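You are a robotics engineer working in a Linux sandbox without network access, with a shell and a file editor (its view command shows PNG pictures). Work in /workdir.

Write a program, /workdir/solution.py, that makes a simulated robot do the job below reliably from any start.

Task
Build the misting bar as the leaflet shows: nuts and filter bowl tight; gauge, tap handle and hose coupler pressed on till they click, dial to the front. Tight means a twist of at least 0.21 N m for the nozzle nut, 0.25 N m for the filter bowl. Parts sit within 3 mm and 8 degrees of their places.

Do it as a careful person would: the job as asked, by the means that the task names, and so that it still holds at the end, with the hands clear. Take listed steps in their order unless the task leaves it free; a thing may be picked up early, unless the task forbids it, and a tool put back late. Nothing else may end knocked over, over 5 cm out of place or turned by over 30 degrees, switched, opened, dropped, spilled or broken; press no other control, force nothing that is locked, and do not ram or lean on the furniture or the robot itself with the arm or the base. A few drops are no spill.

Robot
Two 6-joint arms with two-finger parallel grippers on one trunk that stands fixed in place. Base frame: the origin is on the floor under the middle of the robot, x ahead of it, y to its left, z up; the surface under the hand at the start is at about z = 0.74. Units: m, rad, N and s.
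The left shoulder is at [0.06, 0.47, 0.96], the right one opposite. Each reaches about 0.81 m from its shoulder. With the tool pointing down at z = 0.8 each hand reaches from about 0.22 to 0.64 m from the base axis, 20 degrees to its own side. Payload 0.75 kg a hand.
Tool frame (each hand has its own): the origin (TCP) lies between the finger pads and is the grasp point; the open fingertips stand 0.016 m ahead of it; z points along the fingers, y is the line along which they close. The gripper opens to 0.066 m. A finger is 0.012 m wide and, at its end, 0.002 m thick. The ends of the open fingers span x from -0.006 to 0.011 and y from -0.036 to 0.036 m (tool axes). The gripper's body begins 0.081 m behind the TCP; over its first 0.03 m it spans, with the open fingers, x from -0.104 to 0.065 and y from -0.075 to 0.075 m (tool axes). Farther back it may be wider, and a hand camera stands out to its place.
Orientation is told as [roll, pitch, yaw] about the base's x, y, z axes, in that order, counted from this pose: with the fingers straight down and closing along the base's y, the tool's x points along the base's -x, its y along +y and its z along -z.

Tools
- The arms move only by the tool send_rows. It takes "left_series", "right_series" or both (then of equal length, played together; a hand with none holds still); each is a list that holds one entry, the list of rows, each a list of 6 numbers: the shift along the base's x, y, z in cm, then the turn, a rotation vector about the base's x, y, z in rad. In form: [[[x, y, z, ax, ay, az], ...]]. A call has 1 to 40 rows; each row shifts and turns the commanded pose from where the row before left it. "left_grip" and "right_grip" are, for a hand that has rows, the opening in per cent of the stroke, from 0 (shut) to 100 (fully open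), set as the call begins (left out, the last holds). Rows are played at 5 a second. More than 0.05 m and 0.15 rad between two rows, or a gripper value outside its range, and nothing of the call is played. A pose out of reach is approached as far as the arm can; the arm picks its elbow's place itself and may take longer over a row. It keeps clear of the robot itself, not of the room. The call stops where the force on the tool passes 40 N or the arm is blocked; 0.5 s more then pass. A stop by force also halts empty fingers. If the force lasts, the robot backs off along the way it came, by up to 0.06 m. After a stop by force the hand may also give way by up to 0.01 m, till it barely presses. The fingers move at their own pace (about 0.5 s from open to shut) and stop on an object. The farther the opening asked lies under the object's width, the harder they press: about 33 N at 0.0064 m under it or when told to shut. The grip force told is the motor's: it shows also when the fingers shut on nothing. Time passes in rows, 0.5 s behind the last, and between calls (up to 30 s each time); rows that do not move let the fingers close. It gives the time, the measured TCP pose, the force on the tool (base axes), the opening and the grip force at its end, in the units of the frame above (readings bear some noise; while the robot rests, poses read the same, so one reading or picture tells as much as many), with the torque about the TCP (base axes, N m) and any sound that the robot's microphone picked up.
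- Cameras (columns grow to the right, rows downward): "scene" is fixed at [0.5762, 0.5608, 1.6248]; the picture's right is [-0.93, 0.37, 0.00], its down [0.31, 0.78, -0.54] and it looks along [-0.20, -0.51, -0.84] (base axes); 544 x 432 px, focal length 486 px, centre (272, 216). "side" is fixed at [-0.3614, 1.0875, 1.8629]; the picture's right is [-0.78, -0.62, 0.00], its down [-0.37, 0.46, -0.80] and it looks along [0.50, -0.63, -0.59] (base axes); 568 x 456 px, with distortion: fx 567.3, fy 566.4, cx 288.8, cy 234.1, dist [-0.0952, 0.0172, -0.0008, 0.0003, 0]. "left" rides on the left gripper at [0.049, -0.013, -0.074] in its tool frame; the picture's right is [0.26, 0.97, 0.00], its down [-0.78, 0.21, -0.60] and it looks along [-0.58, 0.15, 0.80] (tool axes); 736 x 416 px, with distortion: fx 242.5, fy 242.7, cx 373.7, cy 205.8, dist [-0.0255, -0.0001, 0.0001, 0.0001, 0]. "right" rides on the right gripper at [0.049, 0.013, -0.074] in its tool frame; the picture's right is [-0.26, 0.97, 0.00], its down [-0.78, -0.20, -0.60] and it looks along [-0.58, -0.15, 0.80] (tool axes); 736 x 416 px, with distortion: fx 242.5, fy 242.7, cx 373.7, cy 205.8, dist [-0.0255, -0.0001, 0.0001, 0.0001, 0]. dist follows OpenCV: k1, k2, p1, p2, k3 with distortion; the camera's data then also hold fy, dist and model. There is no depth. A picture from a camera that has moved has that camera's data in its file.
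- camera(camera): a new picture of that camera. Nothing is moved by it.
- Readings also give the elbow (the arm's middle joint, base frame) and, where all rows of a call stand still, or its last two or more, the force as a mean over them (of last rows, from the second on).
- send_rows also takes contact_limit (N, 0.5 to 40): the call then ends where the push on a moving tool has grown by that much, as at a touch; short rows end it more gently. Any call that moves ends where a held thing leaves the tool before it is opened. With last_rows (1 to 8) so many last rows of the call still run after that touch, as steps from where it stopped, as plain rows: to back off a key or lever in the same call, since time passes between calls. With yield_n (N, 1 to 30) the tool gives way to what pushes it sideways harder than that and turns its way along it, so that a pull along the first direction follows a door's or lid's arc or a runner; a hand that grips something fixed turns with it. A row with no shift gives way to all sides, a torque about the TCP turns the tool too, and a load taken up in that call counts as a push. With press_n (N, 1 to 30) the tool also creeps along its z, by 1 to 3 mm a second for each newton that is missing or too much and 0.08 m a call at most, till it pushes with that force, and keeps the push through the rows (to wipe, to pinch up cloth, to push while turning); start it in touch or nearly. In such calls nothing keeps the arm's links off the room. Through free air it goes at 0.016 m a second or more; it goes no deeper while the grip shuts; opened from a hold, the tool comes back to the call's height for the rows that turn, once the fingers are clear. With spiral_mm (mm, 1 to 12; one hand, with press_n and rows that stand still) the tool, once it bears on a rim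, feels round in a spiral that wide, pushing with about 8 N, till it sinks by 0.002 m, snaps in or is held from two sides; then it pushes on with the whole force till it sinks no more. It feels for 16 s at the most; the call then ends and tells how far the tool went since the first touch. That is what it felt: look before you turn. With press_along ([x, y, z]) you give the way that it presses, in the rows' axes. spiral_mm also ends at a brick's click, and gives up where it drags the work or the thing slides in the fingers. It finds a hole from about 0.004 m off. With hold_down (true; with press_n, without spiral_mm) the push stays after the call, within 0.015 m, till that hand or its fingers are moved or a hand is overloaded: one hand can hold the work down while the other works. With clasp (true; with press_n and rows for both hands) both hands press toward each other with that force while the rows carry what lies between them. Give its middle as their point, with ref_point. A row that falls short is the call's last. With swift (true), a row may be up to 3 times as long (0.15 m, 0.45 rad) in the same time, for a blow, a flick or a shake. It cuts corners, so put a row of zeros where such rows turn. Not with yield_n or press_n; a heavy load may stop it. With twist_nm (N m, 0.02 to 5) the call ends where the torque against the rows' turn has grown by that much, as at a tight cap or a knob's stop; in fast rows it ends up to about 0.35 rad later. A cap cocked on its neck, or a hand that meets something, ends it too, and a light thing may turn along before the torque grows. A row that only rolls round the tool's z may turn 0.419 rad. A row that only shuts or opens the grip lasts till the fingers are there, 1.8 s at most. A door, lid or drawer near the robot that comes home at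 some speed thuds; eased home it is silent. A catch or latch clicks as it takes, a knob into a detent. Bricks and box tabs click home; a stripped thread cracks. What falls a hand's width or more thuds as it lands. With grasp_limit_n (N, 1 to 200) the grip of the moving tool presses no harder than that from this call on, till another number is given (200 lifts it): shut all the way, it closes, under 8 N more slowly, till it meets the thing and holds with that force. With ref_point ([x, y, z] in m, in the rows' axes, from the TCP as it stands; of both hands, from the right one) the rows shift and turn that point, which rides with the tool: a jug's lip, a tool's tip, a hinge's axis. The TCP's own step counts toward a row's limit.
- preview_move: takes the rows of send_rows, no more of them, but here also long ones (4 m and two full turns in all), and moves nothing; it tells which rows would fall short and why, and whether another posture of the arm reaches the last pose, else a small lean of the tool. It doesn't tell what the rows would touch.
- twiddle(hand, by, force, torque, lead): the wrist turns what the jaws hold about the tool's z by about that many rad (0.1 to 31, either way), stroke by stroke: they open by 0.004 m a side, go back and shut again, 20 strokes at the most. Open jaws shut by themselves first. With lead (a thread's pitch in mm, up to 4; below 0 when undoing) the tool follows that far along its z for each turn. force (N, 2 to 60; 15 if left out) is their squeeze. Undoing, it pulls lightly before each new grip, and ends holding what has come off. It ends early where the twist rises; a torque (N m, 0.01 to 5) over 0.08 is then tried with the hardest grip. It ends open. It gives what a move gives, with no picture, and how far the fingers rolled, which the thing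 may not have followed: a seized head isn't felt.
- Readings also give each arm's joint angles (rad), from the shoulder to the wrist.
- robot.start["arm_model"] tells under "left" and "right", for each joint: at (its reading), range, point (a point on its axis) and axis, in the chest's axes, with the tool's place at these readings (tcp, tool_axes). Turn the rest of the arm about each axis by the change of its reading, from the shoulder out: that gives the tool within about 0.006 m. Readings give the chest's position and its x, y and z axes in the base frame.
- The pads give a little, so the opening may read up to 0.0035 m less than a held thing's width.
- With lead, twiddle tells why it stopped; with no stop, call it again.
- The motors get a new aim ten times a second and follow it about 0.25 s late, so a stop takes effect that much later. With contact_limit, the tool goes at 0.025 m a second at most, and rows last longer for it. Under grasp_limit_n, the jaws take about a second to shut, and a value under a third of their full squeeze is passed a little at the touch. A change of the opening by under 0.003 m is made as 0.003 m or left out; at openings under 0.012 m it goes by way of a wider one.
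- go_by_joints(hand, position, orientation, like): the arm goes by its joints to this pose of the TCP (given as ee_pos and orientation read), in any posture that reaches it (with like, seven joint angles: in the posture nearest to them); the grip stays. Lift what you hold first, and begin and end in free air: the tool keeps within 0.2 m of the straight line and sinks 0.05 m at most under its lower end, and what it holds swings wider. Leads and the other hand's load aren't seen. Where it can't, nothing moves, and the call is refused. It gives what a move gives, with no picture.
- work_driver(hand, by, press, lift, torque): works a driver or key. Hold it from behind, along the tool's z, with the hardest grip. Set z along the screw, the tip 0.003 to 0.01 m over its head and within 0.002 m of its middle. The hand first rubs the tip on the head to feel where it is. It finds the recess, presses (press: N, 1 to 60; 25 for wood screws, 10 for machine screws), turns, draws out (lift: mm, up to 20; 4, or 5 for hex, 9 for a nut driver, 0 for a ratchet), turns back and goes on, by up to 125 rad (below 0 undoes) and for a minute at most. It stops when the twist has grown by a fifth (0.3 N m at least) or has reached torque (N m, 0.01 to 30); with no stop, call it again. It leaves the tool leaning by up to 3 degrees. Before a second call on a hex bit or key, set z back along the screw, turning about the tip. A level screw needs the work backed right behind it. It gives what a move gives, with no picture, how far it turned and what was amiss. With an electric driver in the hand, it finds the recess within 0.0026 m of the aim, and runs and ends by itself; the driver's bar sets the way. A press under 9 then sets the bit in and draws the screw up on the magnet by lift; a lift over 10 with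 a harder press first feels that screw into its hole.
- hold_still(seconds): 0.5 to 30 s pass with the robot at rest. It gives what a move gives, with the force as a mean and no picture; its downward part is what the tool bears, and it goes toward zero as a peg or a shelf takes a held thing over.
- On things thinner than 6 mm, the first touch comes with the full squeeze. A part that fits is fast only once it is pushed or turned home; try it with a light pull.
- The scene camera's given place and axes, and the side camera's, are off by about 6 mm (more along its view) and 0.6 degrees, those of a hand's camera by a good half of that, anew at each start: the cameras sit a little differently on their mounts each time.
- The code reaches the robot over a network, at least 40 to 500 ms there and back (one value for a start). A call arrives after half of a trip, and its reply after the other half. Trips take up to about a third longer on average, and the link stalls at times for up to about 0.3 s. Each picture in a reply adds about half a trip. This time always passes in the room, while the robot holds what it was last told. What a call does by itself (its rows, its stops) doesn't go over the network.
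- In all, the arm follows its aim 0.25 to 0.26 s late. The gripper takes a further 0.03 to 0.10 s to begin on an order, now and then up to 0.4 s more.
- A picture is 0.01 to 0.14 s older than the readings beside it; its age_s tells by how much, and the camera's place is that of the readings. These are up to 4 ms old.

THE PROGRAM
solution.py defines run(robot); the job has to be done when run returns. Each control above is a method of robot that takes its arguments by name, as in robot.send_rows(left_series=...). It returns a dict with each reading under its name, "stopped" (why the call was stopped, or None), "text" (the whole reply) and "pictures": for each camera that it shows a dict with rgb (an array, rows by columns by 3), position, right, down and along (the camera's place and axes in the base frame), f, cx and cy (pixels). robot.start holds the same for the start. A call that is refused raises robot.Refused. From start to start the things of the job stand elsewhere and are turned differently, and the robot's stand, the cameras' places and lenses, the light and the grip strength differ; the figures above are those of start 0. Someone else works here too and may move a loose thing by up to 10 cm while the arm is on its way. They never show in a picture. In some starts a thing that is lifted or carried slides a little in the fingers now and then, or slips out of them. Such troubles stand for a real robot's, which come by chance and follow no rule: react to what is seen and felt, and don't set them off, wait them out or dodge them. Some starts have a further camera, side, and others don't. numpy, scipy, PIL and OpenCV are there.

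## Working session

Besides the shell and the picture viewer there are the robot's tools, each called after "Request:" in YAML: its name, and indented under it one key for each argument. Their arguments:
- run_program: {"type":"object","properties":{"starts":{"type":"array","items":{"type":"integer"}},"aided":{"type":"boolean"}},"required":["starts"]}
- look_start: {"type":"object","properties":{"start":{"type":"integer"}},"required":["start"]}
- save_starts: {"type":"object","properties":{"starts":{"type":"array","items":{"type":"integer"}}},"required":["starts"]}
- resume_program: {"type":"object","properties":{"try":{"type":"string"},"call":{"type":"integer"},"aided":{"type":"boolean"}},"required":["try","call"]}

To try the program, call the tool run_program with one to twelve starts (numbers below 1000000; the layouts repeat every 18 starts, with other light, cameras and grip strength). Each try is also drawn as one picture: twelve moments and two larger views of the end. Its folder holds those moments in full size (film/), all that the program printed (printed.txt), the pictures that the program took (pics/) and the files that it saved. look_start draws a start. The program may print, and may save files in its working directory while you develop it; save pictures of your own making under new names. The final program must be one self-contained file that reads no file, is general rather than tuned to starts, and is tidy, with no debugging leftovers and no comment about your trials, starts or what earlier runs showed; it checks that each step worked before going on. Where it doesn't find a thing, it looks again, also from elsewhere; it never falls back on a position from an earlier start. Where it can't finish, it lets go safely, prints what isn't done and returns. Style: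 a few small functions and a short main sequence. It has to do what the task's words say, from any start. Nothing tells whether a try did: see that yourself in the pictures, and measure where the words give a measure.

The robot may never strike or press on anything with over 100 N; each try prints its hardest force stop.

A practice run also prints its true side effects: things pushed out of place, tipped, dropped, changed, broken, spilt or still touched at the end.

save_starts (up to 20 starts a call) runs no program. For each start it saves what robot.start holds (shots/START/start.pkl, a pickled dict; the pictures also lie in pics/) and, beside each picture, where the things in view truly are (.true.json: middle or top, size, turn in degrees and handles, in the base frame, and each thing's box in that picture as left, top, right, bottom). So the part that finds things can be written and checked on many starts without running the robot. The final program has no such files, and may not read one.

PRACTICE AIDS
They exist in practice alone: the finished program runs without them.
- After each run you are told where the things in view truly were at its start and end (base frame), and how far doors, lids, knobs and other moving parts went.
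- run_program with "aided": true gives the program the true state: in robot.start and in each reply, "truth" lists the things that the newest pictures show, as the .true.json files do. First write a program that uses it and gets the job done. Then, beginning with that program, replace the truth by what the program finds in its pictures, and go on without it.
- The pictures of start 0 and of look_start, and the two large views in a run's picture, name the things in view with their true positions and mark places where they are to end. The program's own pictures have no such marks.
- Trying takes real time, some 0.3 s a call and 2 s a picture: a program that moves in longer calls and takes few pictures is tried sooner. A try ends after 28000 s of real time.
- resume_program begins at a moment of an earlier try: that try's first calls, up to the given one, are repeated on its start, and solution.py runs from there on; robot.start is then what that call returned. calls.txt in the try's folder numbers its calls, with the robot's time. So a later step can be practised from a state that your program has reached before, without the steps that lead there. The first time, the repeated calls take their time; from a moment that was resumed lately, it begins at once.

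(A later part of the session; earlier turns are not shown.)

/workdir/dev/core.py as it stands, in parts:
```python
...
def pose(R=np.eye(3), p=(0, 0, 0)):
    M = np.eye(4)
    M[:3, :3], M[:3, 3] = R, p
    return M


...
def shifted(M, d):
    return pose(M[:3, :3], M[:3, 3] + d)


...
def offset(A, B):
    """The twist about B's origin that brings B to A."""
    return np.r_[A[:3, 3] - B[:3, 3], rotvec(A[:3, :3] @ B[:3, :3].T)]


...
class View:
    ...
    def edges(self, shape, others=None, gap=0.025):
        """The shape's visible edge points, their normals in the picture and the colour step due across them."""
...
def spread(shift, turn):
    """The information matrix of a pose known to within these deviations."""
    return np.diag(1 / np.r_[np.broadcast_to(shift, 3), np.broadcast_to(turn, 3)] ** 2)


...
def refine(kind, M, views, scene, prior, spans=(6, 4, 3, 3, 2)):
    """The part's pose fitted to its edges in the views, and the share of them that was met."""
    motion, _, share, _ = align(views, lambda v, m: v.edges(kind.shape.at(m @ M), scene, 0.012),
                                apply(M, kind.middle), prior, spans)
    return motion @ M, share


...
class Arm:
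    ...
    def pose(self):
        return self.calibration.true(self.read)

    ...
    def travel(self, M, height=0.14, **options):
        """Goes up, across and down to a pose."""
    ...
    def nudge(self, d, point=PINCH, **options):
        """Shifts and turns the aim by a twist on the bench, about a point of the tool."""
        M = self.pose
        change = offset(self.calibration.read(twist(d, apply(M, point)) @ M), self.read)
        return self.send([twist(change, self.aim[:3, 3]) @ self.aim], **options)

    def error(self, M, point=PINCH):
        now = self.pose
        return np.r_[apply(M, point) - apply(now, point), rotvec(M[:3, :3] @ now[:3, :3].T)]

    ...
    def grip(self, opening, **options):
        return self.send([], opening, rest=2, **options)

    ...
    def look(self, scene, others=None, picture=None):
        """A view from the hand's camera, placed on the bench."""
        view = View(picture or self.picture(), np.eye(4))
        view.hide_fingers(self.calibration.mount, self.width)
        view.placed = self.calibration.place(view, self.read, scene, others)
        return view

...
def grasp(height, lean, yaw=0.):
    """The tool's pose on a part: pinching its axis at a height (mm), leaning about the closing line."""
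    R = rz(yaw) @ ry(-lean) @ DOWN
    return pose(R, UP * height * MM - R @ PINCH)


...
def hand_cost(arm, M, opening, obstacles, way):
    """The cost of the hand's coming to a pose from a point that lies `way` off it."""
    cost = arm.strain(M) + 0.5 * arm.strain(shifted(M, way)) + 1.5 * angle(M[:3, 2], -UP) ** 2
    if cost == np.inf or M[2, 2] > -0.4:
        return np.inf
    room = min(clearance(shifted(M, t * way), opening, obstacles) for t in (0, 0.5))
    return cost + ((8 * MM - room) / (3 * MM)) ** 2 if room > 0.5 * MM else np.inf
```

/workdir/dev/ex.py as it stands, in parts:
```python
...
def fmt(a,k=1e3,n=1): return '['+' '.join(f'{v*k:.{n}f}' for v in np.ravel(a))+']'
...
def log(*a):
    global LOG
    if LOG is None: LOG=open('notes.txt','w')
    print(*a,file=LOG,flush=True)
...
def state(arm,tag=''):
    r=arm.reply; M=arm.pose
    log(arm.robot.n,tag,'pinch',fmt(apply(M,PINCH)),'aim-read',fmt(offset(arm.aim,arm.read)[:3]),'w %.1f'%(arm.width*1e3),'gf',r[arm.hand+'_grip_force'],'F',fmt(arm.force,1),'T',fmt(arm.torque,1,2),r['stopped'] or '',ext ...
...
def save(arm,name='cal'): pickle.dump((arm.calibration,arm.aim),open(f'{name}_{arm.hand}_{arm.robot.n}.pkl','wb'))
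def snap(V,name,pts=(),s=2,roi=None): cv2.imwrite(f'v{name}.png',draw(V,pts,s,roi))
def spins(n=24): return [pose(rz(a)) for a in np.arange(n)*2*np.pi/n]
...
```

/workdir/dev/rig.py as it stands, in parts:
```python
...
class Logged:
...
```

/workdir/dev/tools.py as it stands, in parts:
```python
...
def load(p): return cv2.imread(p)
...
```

View /workdir/tmp/a.png

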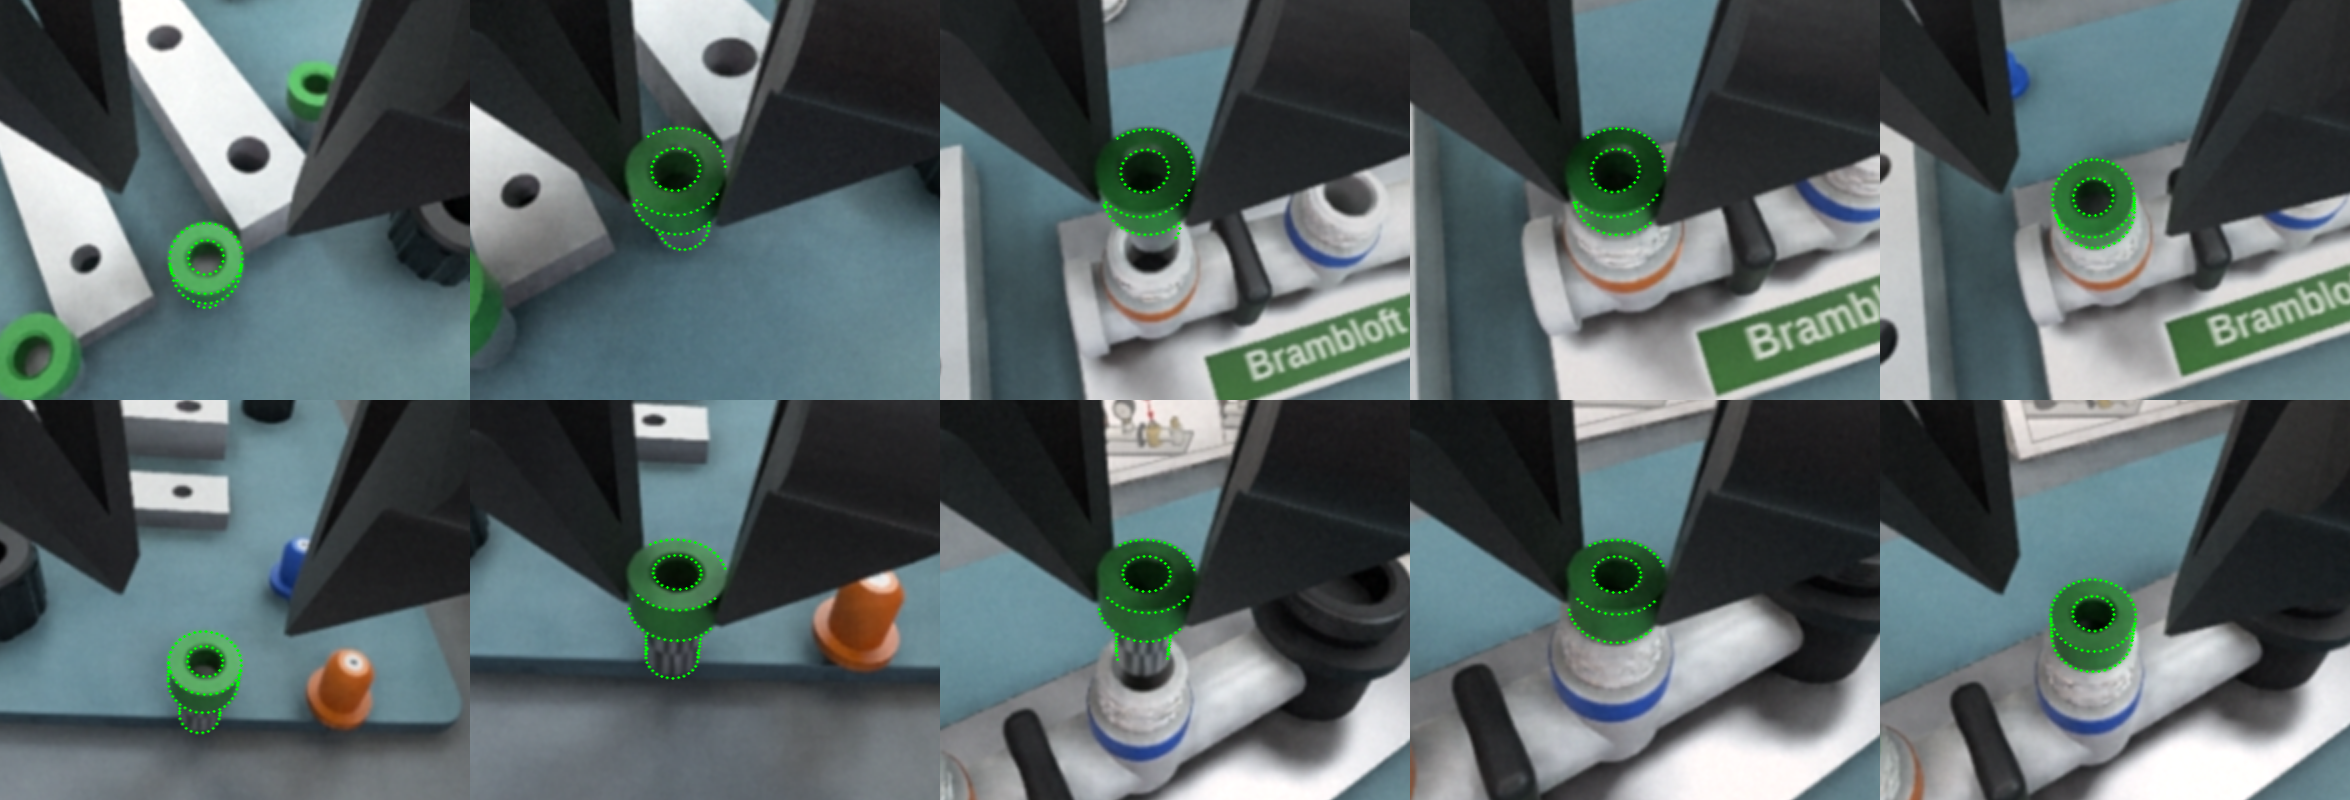

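```bash
cd /workdir; cat >> dev/ex.py <<'E'
KINDS={k.name:k for k in(STRAINER,*NOZZLES.values(),NUT,RING,SCREEN,BOWL,GAUGE,HANDLE,COUPLER)}
def restore(robot,d,hands=('left','right')):
    arms=[]
    for h in SIDE:
        a=Arm(robot,h); fs=sorted(glob.glob(f'/workdir/runs/{d}/cal_{h}_*.pkl'),key=lambda f:int(f[:-4].split('_')[-1]))
        if fs: a.calibration,a.aim=pickle.load(open(fs[-1],'rb'))
        arms.append(a)
    return (*arms,[[KINDS[n],M] for n,M in pickle.load(open(f'/workdir/runs/{d}/parts.pkl','rb'))])
def store(L,R,parts): save(L); save(R); pickle.dump([(k.name,M) for k,M in parts],open('parts.pkl','wb'))
def scene(parts,but=None):
    s=S
    for p in parts:
        if p is not but: s=s+p[0].shape.at(p[1])
    return s
def lower(arm,P,point=PINCH,tol=1.0*MM,steps=(12,6,3,0),tag='down'):
    axis=UP
    for h in list(steps)+[0]*3:
        d=arm.error(shifted(P,UP*h*MM),point)
        if h==0 and d[2]>-tol and np.abs(d[:2]).max()<1.3*tol: break
        d[2]=min(d[2],0); d[:2]*=0.8; d[3:]*=0.7
        arm.nudge(d,point); state(arm,tag+' err'+fmt(arm.error(P,point)))
def held(arm,kind,G,sc,name):
    V=arm.look(S); Tl=V.C@inv(arm.calibration.mount); M0=Tl@inv(G); Rt=np.kron(np.eye(2),Tl[:3,:3])
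    M,share=refine(kind,M0,[V],sc,Rt@spread([1.5*MM,.7*MM,1.5*MM],[.015,.05,.03])@Rt.T,(8,6,4,3,2))
    G1=inv(M)@Tl; log('in hand',round(V.share,2),round(share,2),fmt(offset(inv(G1),inv(G))),'at',fmt(M[:3,3]),'axis',fmt(M[:2,2])); snap(V,name,[V.edges(kind.shape.at(M),sc,0.012)[0]])
    return G1
def seen(arm,kind,M,sc,name,sd=3*MM):
    V=arm.look(S); M1,share=refine(kind,M,[V],sc,spread([1*MM,1*MM,sd],0.03),(8,6,4,3,2)); log('seen',round(share,2),fmt(M1[:3,3]),fmt(M1[:2,2])); snap(V,name,[V.edges(kind.shape.at(M1),sc,0.012)[0]]); return M1
def plan(arm,kind,M,goal,height,op,ob,leans=(0,15,30,45),op2=None):
    opts=[]
    for lean in np.radians(leans):
        G=grasp(height,lean)
        a=min(((hand_cost(arm,M@s@G,op,ob,-0.04*(M@s@G)[:3,2]),n) for n,s in enumerate(spins())))
        b=min(((hand_cost(arm,shifted(goal@s@G,UP*0.002),op2 or op,ob,UP*0.03),n) for n,s in enumerate(spins())))
        opts.append((a[0]+b[0],lean,spins()[a[1]],spins()[b[1]]))
    cost,lean,s0,s1=min(opts,key=lambda o:o[0]); log('plan',kind.name,[round(float(o[0]),1) for o in opts])
    return M@s0,grasp(height,lean),goal@s1
def pick(arm,kind,M,G,op,sc,name,**kw):
    P=M@G; arm.travel(shifted(P,-0.04*P[:3,2]),opening=op,rest=1); V=arm.look(S)
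    M2,share=refine(kind,M,[V],sc,spread([2*MM,2*MM,.7*MM],0.01)); log('refined',round(V.share,2),round(share,2),fmt(offset(M2,M)))
    P=M2@G; arm.nudge(arm.error(shifted(P,-0.015*P[:3,2]))); lower(arm,P,steps=(6,0)); arm.grip(0,**kw); state(arm,'shut')
    return inv(M2)@arm.pose
E
cat > solution.py <<'E'
import sys; sys.path.insert(0,'/workdir/dev')
from ex import *
def run(robot):
    robot=Logged(robot); L,R,parts=restore(robot,'007_start4'); done=[]
    for i,c in enumerate((ORANGE,BLUE,ORANGE,BLUE)):
        p=[p for p in parts if p[0] is NOZZLES[c] and not any(p is d for d in done)][0]; done.append(p)
        kind,M=p; sc=scene(parts,p); goal=pose(p=np.array([0,OUTLET_Y[i],68.2-6.1])*MM); op=0.03
        M,G,goal=plan(L,kind,M,goal,15.5,op,sc+BEHIND); G=pick(L,kind,M,G,op,sc,f'{i}a')
        L.travel(shifted(goal@G,UP*0.025),rest=1); G=held(L,kind,G,sc,f'{i}b')
        lower(L,goal@G,inv(G)[:3,3],steps=(15,11,8,5,2,0)); held(L,kind,G,sc,f'{i}c')
        L.grip(op); L.nudge(np.r_[UP*0.04,0,0,0]); seen(L,kind,goal,sc,f'{i}d'); p[1]=goal
    p=[p for p in parts if p[0] is NUT][0]; kind,M=p; sc=scene(parts,p); goal=pose(p=np.array([0,OUTLET_Y[0],59.4])*MM); op=0.046
    M,G,goal=plan(L,kind,M,goal,14,op,sc+BEHIND,(0,)); G=pick(L,kind,M,G,op,sc,'na')
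    L.travel(shifted(goal@G,UP*0.045),rest=1); G=held(L,kind,G,sc,'nb')
    lower(L,goal@G,inv(G)[:3,3],steps=(35,29,22,16,10,5,0,-3,-6)); held(L,kind,G,sc,'nc'); p[1]=goal
    store(L,R,parts)
E
python -c "import solution"
```

```text
(no output)
```

Request:
resume_program:
  try: "007_start4"
  call: 113

```text
start 4: the program ran to its end; ended at 277 s after 103 calls; force stops 0; side effects: mist nut is still touched; picture: runs/008_start4/film.png
truly, at the start (base frame, m): misting manifold middle [0.445, -0.03, 0.78], turned -90.0 degrees; tip strainer middle [0.31, 0.409, 0.762], turned 147.0 degrees; misting nozzle middle [0.269, 0.406, 0.76], turned 122.0 degrees; tip strainer middle [0.296, 0.283, 0.762], turned -10.0 degrees; misting nozzle middle [0.276, 0.359, 0.76], turned 93.0 degrees; tip strainer middle [0.296, 0.33, 0.762], turned -10.0 degrees; misting nozzle middle [0.535, 0.313, 0.76], turned -36.0 degrees; tip strainer middle [0.329, 0.223, 0.762], turned 79.0 degrees; misting nozzle middle [0.536, 0.203, 0.76], turned -18.0 degrees; sealing ring middle [0.415, -0.33, 0.759], turned -90.0 degrees; filter screen middle [0.454, -0.396, 0.775], turned -80.0 degrees; nozzle nut middle [0.273, 0.212, 0.761], turned 58.0 degrees; nozzle nut middle [0.38, 0.372, 0.761], turned -90.0 degrees; nozzle nut middle [0.44, 0.372, 0.761], turned -90.0 degrees; nozzle nut middle [0.5, 0.372, 0.761], turned -90.0 degrees; filter bowl middle [0.318, -0.261, 0.776], turned -177.0 degrees
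truly, at the end (base frame, m): misting manifold middle [0.445, -0.03, 0.78], turned -90.0 degrees; tip strainer middle [0.445, 0.007, 0.803], turned -153.0 degrees; misting nozzle middle [0.446, 0.065, 0.823], turned -30.0 degrees; tip strainer middle [0.445, 0.182, 0.803], turned 6.0 degrees; misting nozzle middle [0.445, 0.007, 0.823], turned -28.0 degrees; tip strainer middle [0.445, 0.123, 0.803], turned -25.0 degrees; misting nozzle middle [0.445, 0.182, 0.823], turned -82.0 degrees; tip strainer middle [0.445, 0.065, 0.803], turned 122.0 degrees; misting nozzle middle [0.445, 0.123, 0.823], turned -4.0 degrees; sealing ring middle [0.415, -0.33, 0.759], turned -90.0 degrees; filter screen middle [0.454, -0.396, 0.775], turned -80.0 degrees; nozzle nut middle [0.273, 0.212, 0.761], turned 58.0 degrees; nozzle nut middle [0.38, 0.372, 0.761], turned -90.0 degrees; nozzle nut middle [0.44, 0.372, 0.761], turned -90.0 degrees; nozzle nut middle [0.445, 0.182, 0.816], turned -150.0 degrees; filter bowl middle [0.318, -0.261, 0.776], turned -177.0 degrees
```

```bash
cd /workdir; ls; ls runs; wc -l src/*.py dev/*.py; cat solution.py; cat runs/008_start4/notes.txt | tail -60; tail -5 runs/008_start4/calls.txt; ls runs/008_start4
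```

```text
dev
pics
runs
shots
solution.py
src
start0
tmp
002_start0
003_start4
003_start7
004_start4
005_start4
006_start11
006_start12
006_start2
006_start9
007_start4
008_start4
   221 src/a_base.py
    76 src/b_model.py
    53 src/b_parts.py
   184 src/c_vision.py
    76 src/d_arm.py
   132 src/e_find.py
   116 src/f_move.py
    24 src/g_plan.py
    24 dev/ba.py
     3 dev/build.py
    20 dev/cam.py
   882 dev/core.py
    21 dev/data.py
    21 dev/dv.py
    74 dev/ex.py
    30 dev/geo.py
    41 dev/kin.py
    17 dev/pm.py
    43 dev/rig.py
     7 dev/show.py
    14 dev/tools.py
   164 dev/vis.py
  2243 total
import sys; sys.path.insert(0,'/workdir/dev')
from ex import *
def run(robot):
    robot=Logged(robot); L,R,parts=restore(robot,'007_start4'); done=[]
    for i,c in enumerate((ORANGE,BLUE,ORANGE,BLUE)):
        p=[p for p in parts if p[0] is NOZZLES[c] and not any(p is d for d in done)][0]; done.append(p)
        kind,M=p; sc=scene(parts,p); goal=pose(p=np.array([0,OUTLET_Y[i],68.2-6.1])*MM); op=0.03
        M,G,goal=plan(L,kind,M,goal,15.5,op,sc+BEHIND); G=pick(L,kind,M,G,op,sc,f'{i}a')
        L.travel(shifted(goal@G,UP*0.025),rest=1); G=held(L,kind,G,sc,f'{i}b')
        lower(L,goal@G,inv(G)[:3,3],steps=(15,11,8,5,2,0)); held(L,kind,G,sc,f'{i}c')
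        L.grip(op); L.nudge(np.r_[UP*0.04,0,0,0]); seen(L,kind,goal,sc,f'{i}d'); p[1]=goal
    p=[p for p in parts if p[0] is NUT][0]; kind,M=p; sc=scene(parts,p); goal=pose(p=np.array([0,OUTLET_Y[0],59.4])*MM); op=0.046
    M,G,goal=plan(L,kind,M,goal,14,op,sc+BEHIND,(0,)); G=pick(L,kind,M,G,op,sc,'na')
    L.travel(shifted(goal@G,UP*0.045),rest=1); G=held(L,kind,G,sc,'nb')
    lower(L,goal@G,inv(G)[:3,3],steps=(35,29,22,16,10,5,0,-3,-6)); held(L,kind,G,sc,'nc'); p[1]=goal
    store(L,R,parts)
32 down err[0.3 -0.2 -10.8 -2.3 0.3 0.5] pinch [0.2 153.6 89.4] aim-read [-0.2 -1.1 -3.5] w 11.7 gf 31.0 F [-0.1 -1.2 1.8] T [0.02 0.04 0.04]  
33 down err[1.0 -0.3 -7.7 -4.0 2.6 0.7] pinch [-0.6 153.6 86.3] aim-read [0.8 -1.3 -3.2] w 11.7 gf 30.7 F [-0.7 -0.6 1.1] T [0.08 0.08 0.06]  
34 down err[0.8 0.9 -4.1 0.8 0.8 1.7] pinch [-0.3 152.5 82.7] aim-read [1.4 -0.4 -2.3] w 11.7 gf 31.4 F [0.3 -0.6 1.8] T [0.07 0.06 -0.01]  
35 down err[0.8 0.9 -1.8 -0.3 -0.8 3.6] pinch [-0.4 152.5 80.4] aim-read [2.0 0.3 -2.1] w 11.7 gf 31.1 F [0.2 -1.4 1.8] T [0.08 0.06 0.02]  
36 down err[0.1 0.9 -0.9 0.7 1.0 2.5] pinch [0.4 152.5 79.5] aim-read [1.9 1.0 -3.0] w 11.7 gf 30.8 F [-1.4 -0.1 3.4] T [0.05 0.08 0.07]  
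in hand 0.68 0.4 [0.3 0.0 -0.4 -0.8 7.6 1.9] at [-0.5 152.9 63.2] axis [4.9 -4.2]
seen 0.61 [-0.3 153.0 63.2] [-3.5 -1.4]
plan orange nozzle [0.8, 0.8, 1.5, 4.1]
refined 0.81 0.59 [0.3 -0.1 0.0 4.2 -3.3 -0.0]
44 down err[-0.6 1.9 -5.2 0.6 3.7 -0.5] pinch [-175.2 434.1 21.2] aim-read [1.8 -0.6 -4.2] w 29.7 gf 0.1 F [0.6 -0.8 1.6] T [0.04 0.07 0.00]  
45 down err[-1.0 0.6 -0.4 0.2 3.9 -2.6] pinch [-174.8 435.4 16.5] aim-read [0.9 -0.4 -4.6] w 29.7 gf 0.0 F [0.2 0.3 2.0] T [0.05 0.05 0.07]  
46 shut pinch [-175.3 435.7 16.0] aim-read [1.4 -0.7 -4.1] w 11.7 gf 31.1 F [0.6 -0.6 1.5] T [0.01 0.01 0.03]  
in hand 0.64 0.52 [-1.3 -0.2 0.3 -1.4 -30.7 1.4] at [0.5 96.5 87.9] axis [-13.7 28.7]
49 down err[2.0 -2.4 -12.9 7.3 2.0 -0.4] pinch [-3.1 99.1 90.5] aim-read [2.2 -4.4 1.4] w 11.4 gf 30.6 F [-2.5 2.3 -0.4] T [-0.08 -0.03 0.04]  
50 down err[0.7 -1.0 -9.7 5.2 2.7 -0.9] pinch [-1.8 97.7 87.3] aim-read [2.6 -5.0 2.7] w 11.4 gf 30.8 F [-3.5 2.6 0.0] T [-0.10 -0.01 -0.03]  
51 down err[0.3 -0.6 -7.1 -3.3 -1.5 -1.4] pinch [-1.3 97.2 84.6] aim-read [2.6 -5.3 3.6] w 11.4 gf 31.0 F [-2.5 2.7 0.8] T [-0.03 -0.07 -0.01]  
52 down err[0.0 -0.3 -5.6 -6.1 -4.3 -1.3] pinch [-1.0 96.8 83.1] aim-read [2.5 -5.4 3.0] w 11.4 gf 30.7 F [-2.4 2.8 -0.4] T [-0.04 0.01 -0.02]  
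53 down err[-0.1 1.4 -2.9 -1.2 -3.5 4.3] pinch [-0.9 95.1 80.5] aim-read [2.3 -3.9 2.1] w 11.4 gf 31.5 F [-1.8 1.6 0.8] T [0.09 0.00 -0.04]  
54 down err[-0.8 1.6 -0.4 1.8 3.5 3.2] pinch [-0.3 95.0 77.9] aim-read [1.6 -2.6 1.7] w 11.4 gf 30.9 F [0.8 0.4 2.1] T [0.08 0.11 -0.02]  
55 down err[-1.0 1.6 -0.1 4.6 6.3 3.1] pinch [-0.1 95.1 77.6] aim-read [0.9 -1.5 1.6] w 11.4 gf 31.6 F [0.8 -0.4 8.6] T [0.16 0.22 0.04]  
56 down err[-0.9 1.4 -0.1 4.6 6.3 3.1] pinch [-0.2 95.3 77.6] aim-read [0.3 -0.5 1.5] w 11.4 gf 30.9 F [0.9 -0.6 5.9] T [0.02 0.02 0.00]  
57 down err[-0.8 1.3 -0.1 5.1 4.2 -3.4] pinch [-0.4 95.4 77.6] aim-read [-0.2 0.4 1.4] w 11.4 gf 31.2 F [2.5 -3.1 5.8] T [0.02 0.08 -0.03]  
in hand 0.64 0.52 [0.1 0.1 -0.2 -0.9 -0.3 0.8] at [0.8 94.6 62.7] axis [-5.1 3.2]
seen 0.56 [0.2 95.1 63.9] [-3.9 6.0]
plan blue nozzle [inf, 0.7, 1.5, 3.9]
refined 0.71 0.63 [-0.1 -0.1 -0.1 1.0 -1.6 -0.0]
65 down err[-0.6 2.0 -6.9 2.3 0.1 2.3] pinch [-168.6 387.0 22.8] aim-read [1.6 1.2 -6.9] w 30.6 gf 0.1 F [0.5 -0.5 1.3] T [0.07 0.04 0.00]  
66 down err[-1.4 0.6 0.3 -0.6 -0.7 3.6] pinch [-167.8 388.4 15.6] aim-read [0.3 1.5 -6.6] w 30.6 gf 0.0 F [0.4 -1.2 1.6] T [0.04 0.04 0.04]  
67 down err[-0.9 -0.3 0.9 -0.7 -0.7 1.5] pinch [-168.3 389.3 15.0] aim-read [-0.3 1.1 -6.0] w 30.6 gf 0.2 F [0.7 -0.4 1.2] T [0.07 0.03 0.07]  
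68 shut pinch [-168.6 389.6 14.6] aim-read [0.1 0.8 -5.6] w 11.7 gf 30.6 F [0.2 -0.7 1.1] T [0.02 -0.01 -0.05]  
in hand 0.66 0.36 [0.1 -0.5 0.1 7.0 -10.8 -7.3] at [-2.3 40.1 84.3] axis [14.9 10.5]
71 down err[-0.1 -1.0 -15.5 9.4 -3.8 -0.3] pinch [0.8 38.3 91.9] aim-read [0.7 -3.3 2.3] w 11.4 gf 31.2 F [-2.3 2.6 0.7] T [0.08 0.07 0.03]  
72 down err[0.6 -0.9 -10.0 3.1 -3.0 1.4] pinch [0.1 38.1 86.4] aim-read [1.2 -4.0 3.3] w 11.4 gf 30.6 F [-2.6 2.2 0.8] T [-0.02 0.09 -0.01]  
73 down err[0.5 -0.2 -7.6 1.7 -1.6 0.8] pinch [0.2 37.4 84.0] aim-read [1.6 -4.1 3.7] w 11.4 gf 31.0 F [-1.4 3.2 0.3] T [0.03 0.06 0.00]  
74 down err[0.2 0.7 -6.7 3.3 2.6 0.1] pinch [0.4 36.5 83.1] aim-read [1.8 -3.4 2.0] w 11.4 gf 31.0 F [-1.1 1.9 0.6] T [0.07 0.06 0.04]  
75 down err[-0.9 0.8 -3.3 2.0 5.4 -0.8] pinch [1.5 36.4 79.7] aim-read [1.0 -2.8 0.7] w 11.4 gf 31.3 F [-0.7 1.0 0.8] T [0.06 0.09 -0.02]  
76 down err[-0.8 1.1 -1.6 2.0 5.4 -0.8] pinch [1.4 36.1 78.0] aim-read [0.5 -1.9 -0.9] w 11.4 gf 31.1 F [-2.9 2.6 4.5] T [0.00 0.03 -0.03]  
77 down err[-0.9 1.1 -1.4 2.0 5.4 -0.8] pinch [1.5 36.1 77.8] aim-read [-0.1 -1.1 -2.3] w 11.4 gf 31.3 F [-1.3 0.0 9.8] T [0.19 0.21 -0.02]  
78 down err[-0.9 1.0 -1.4 6.9 6.1 1.8] pinch [1.5 36.2 77.8] aim-read [-0.7 -0.5 -3.7] w 11.4 gf 30.7 F [-1.8 0.7 11.3] T [0.06 0.03 0.06]  
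79 down err[-0.4 0.3 -1.5 6.1 2.6 2.4] pinch [1.0 36.9 77.9] aim-read [-0.9 -0.5 -5.2] w 11.4 gf 31.1 F [-1.1 2.5 6.7] T [-0.08 0.01 0.00]  
in hand 0.61 0.35 [-0.0 0.0 -0.0 -0.2 -2.1 0.2] at [0.3 37.4 63.6] axis [-3.0 5.4]
seen 0.46 [-0.3 37.2 63.7] [-4.4 -1.3]
plan nozzle nut [0.0]
refined 0.8 0.93 [-0.2 -0.3 0.3 -3.0 2.3 0.0]
87 down err[0.1 0.5 -6.9 3.1 -7.1 -1.8] pinch [55.1 401.7 21.8] aim-read [7.3 0.2 0.9] w 45.5 gf 0.0 F [-2.1 0.5 1.1] T [0.03 0.11 -0.05]  
88 down err[-5.2 0.9 -3.3 4.3 17.5 -2.1] pinch [60.4 401.3 18.2] aim-read [2.4 1.0 -2.4] w 45.5 gf 0.0 F [1.0 0.0 2.0] T [-0.01 0.10 0.02]  
89 down err[-3.0 0.3 0.6 2.3 8.5 -2.2] pinch [58.2 401.9 14.3] aim-read [0.5 1.1 -1.8] w 45.5 gf 0.1 F [0.7 0.6 0.5] T [0.03 -0.01 0.01]  
90 down err[-0.1 -0.2 2.2 0.2 1.8 -2.3] pinch [55.3 402.4 12.7] aim-read [1.0 0.8 -0.2] w 45.5 gf 0.1 F [0.7 0.2 1.0] T [-0.01 -0.06 -0.02]  
91 shut pinch [54.3 403.0 12.4] aim-read [1.9 0.2 0.1] w 28.8 gf 30.9 F [-0.6 0.3 1.1] T [-0.01 -0.08 0.02]  
in hand 0.72 0.66 [0.5 1.3 -0.3 -5.5 -6.4 -0.0] at [0.2 214.3 107.9] axis [-6.8 13.7]
94 down err[0.9 -0.2 -35.8 5.3 3.8 3.3] pinch [-0.8 212.0 106.5] aim-read [0.7 -1.3 -4.2] w 28.8 gf 30.1 F [0.8 0.3 1.0] T [0.02 0.08 0.01]  
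95 down err[2.1 -0.9 -27.3 -4.7 -8.8 3.3] pinch [-1.9 212.6 97.9] aim-read [2.4 -2.1 -2.4] w 28.8 gf 31.0 F [-2.1 1.4 0.9] T [0.10 0.07 -0.01]  
96 down err[1.5 -0.4 -21.1 -4.8 -8.8 3.1] pinch [-1.2 212.1 91.7] aim-read [3.3 -2.3 -1.4] w 28.8 gf 31.1 F [-2.1 1.7 0.6] T [0.08 0.05 -0.01]  
97 down err[-2.2 2.0 -17.3 7.6 8.2 -1.5] pinch [2.2 209.8 87.9] aim-read [1.1 -0.4 -2.7] w 28.8 gf 31.3 F [0.9 -0.9 0.8] T [0.04 0.13 0.02]  
98 down err[-0.4 0.4 -9.8 4.2 6.8 -0.8] pinch [0.5 211.4 80.4] aim-read [1.2 -0.5 -2.5] w 28.8 gf 30.9 F [-0.3 -0.8 -0.3] T [0.09 0.05 -0.03]  
99 down err[1.2 -0.8 -2.8 -3.8 -2.4 -0.8] pinch [-1.0 212.5 73.4] aim-read [2.4 -1.3 -0.3] w 28.8 gf 30.8 F [-0.7 1.2 0.4] T [-0.01 0.04 0.01]  
100 down err[0.9 -0.8 -0.8 -3.8 -2.4 -0.9] pinch [-0.7 212.5 71.4] aim-read [3.0 -1.9 -1.1] w 28.8 gf 31.4 F [-0.9 0.9 0.7] T [0.04 0.08 0.05]  
101 down err[-0.1 -0.2 3.2 -2.4 0.2 -2.1] pinch [0.2 211.9 67.4] aim-read [2.8 -1.9 -0.9] w 28.8 gf 30.9 F [-0.6 1.2 4.3] T [-0.10 0.07 0.02]  
102 down err[-0.2 -0.2 3.3 -0.7 -0.8 -2.1] pinch [0.3 211.9 67.3] aim-read [2.6 -2.1 -3.6] w 28.8 gf 31.3 F [-3.4 2.4 9.9] T [0.28 0.07 0.04]  
in hand 0.76 0.65 [0.1 0.2 0.0 -4.5 5.4 -0.0] at [0.1 212.0 56.2] axis [3.1 -6.4]
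212 274.5 s send_rows
213 275.4 s send_rows
214 276.3 s send_rows
215 277.1 s send_rows
216 277.3 s camera
cal_left_103.pkl
cal_right_103.pkl
calls.txt
film
film.png
log.pkl
notes.txt
parts.pkl
pics
printed.txt
solution.py
v0b.png
v0c.png
v0d.png
v1b.png
v1c.png
v1d.png
v2b.png
v2c.png
v2d.png
v3b.png
v3c.png
v3d.png
vnb.png
vnc.png
```

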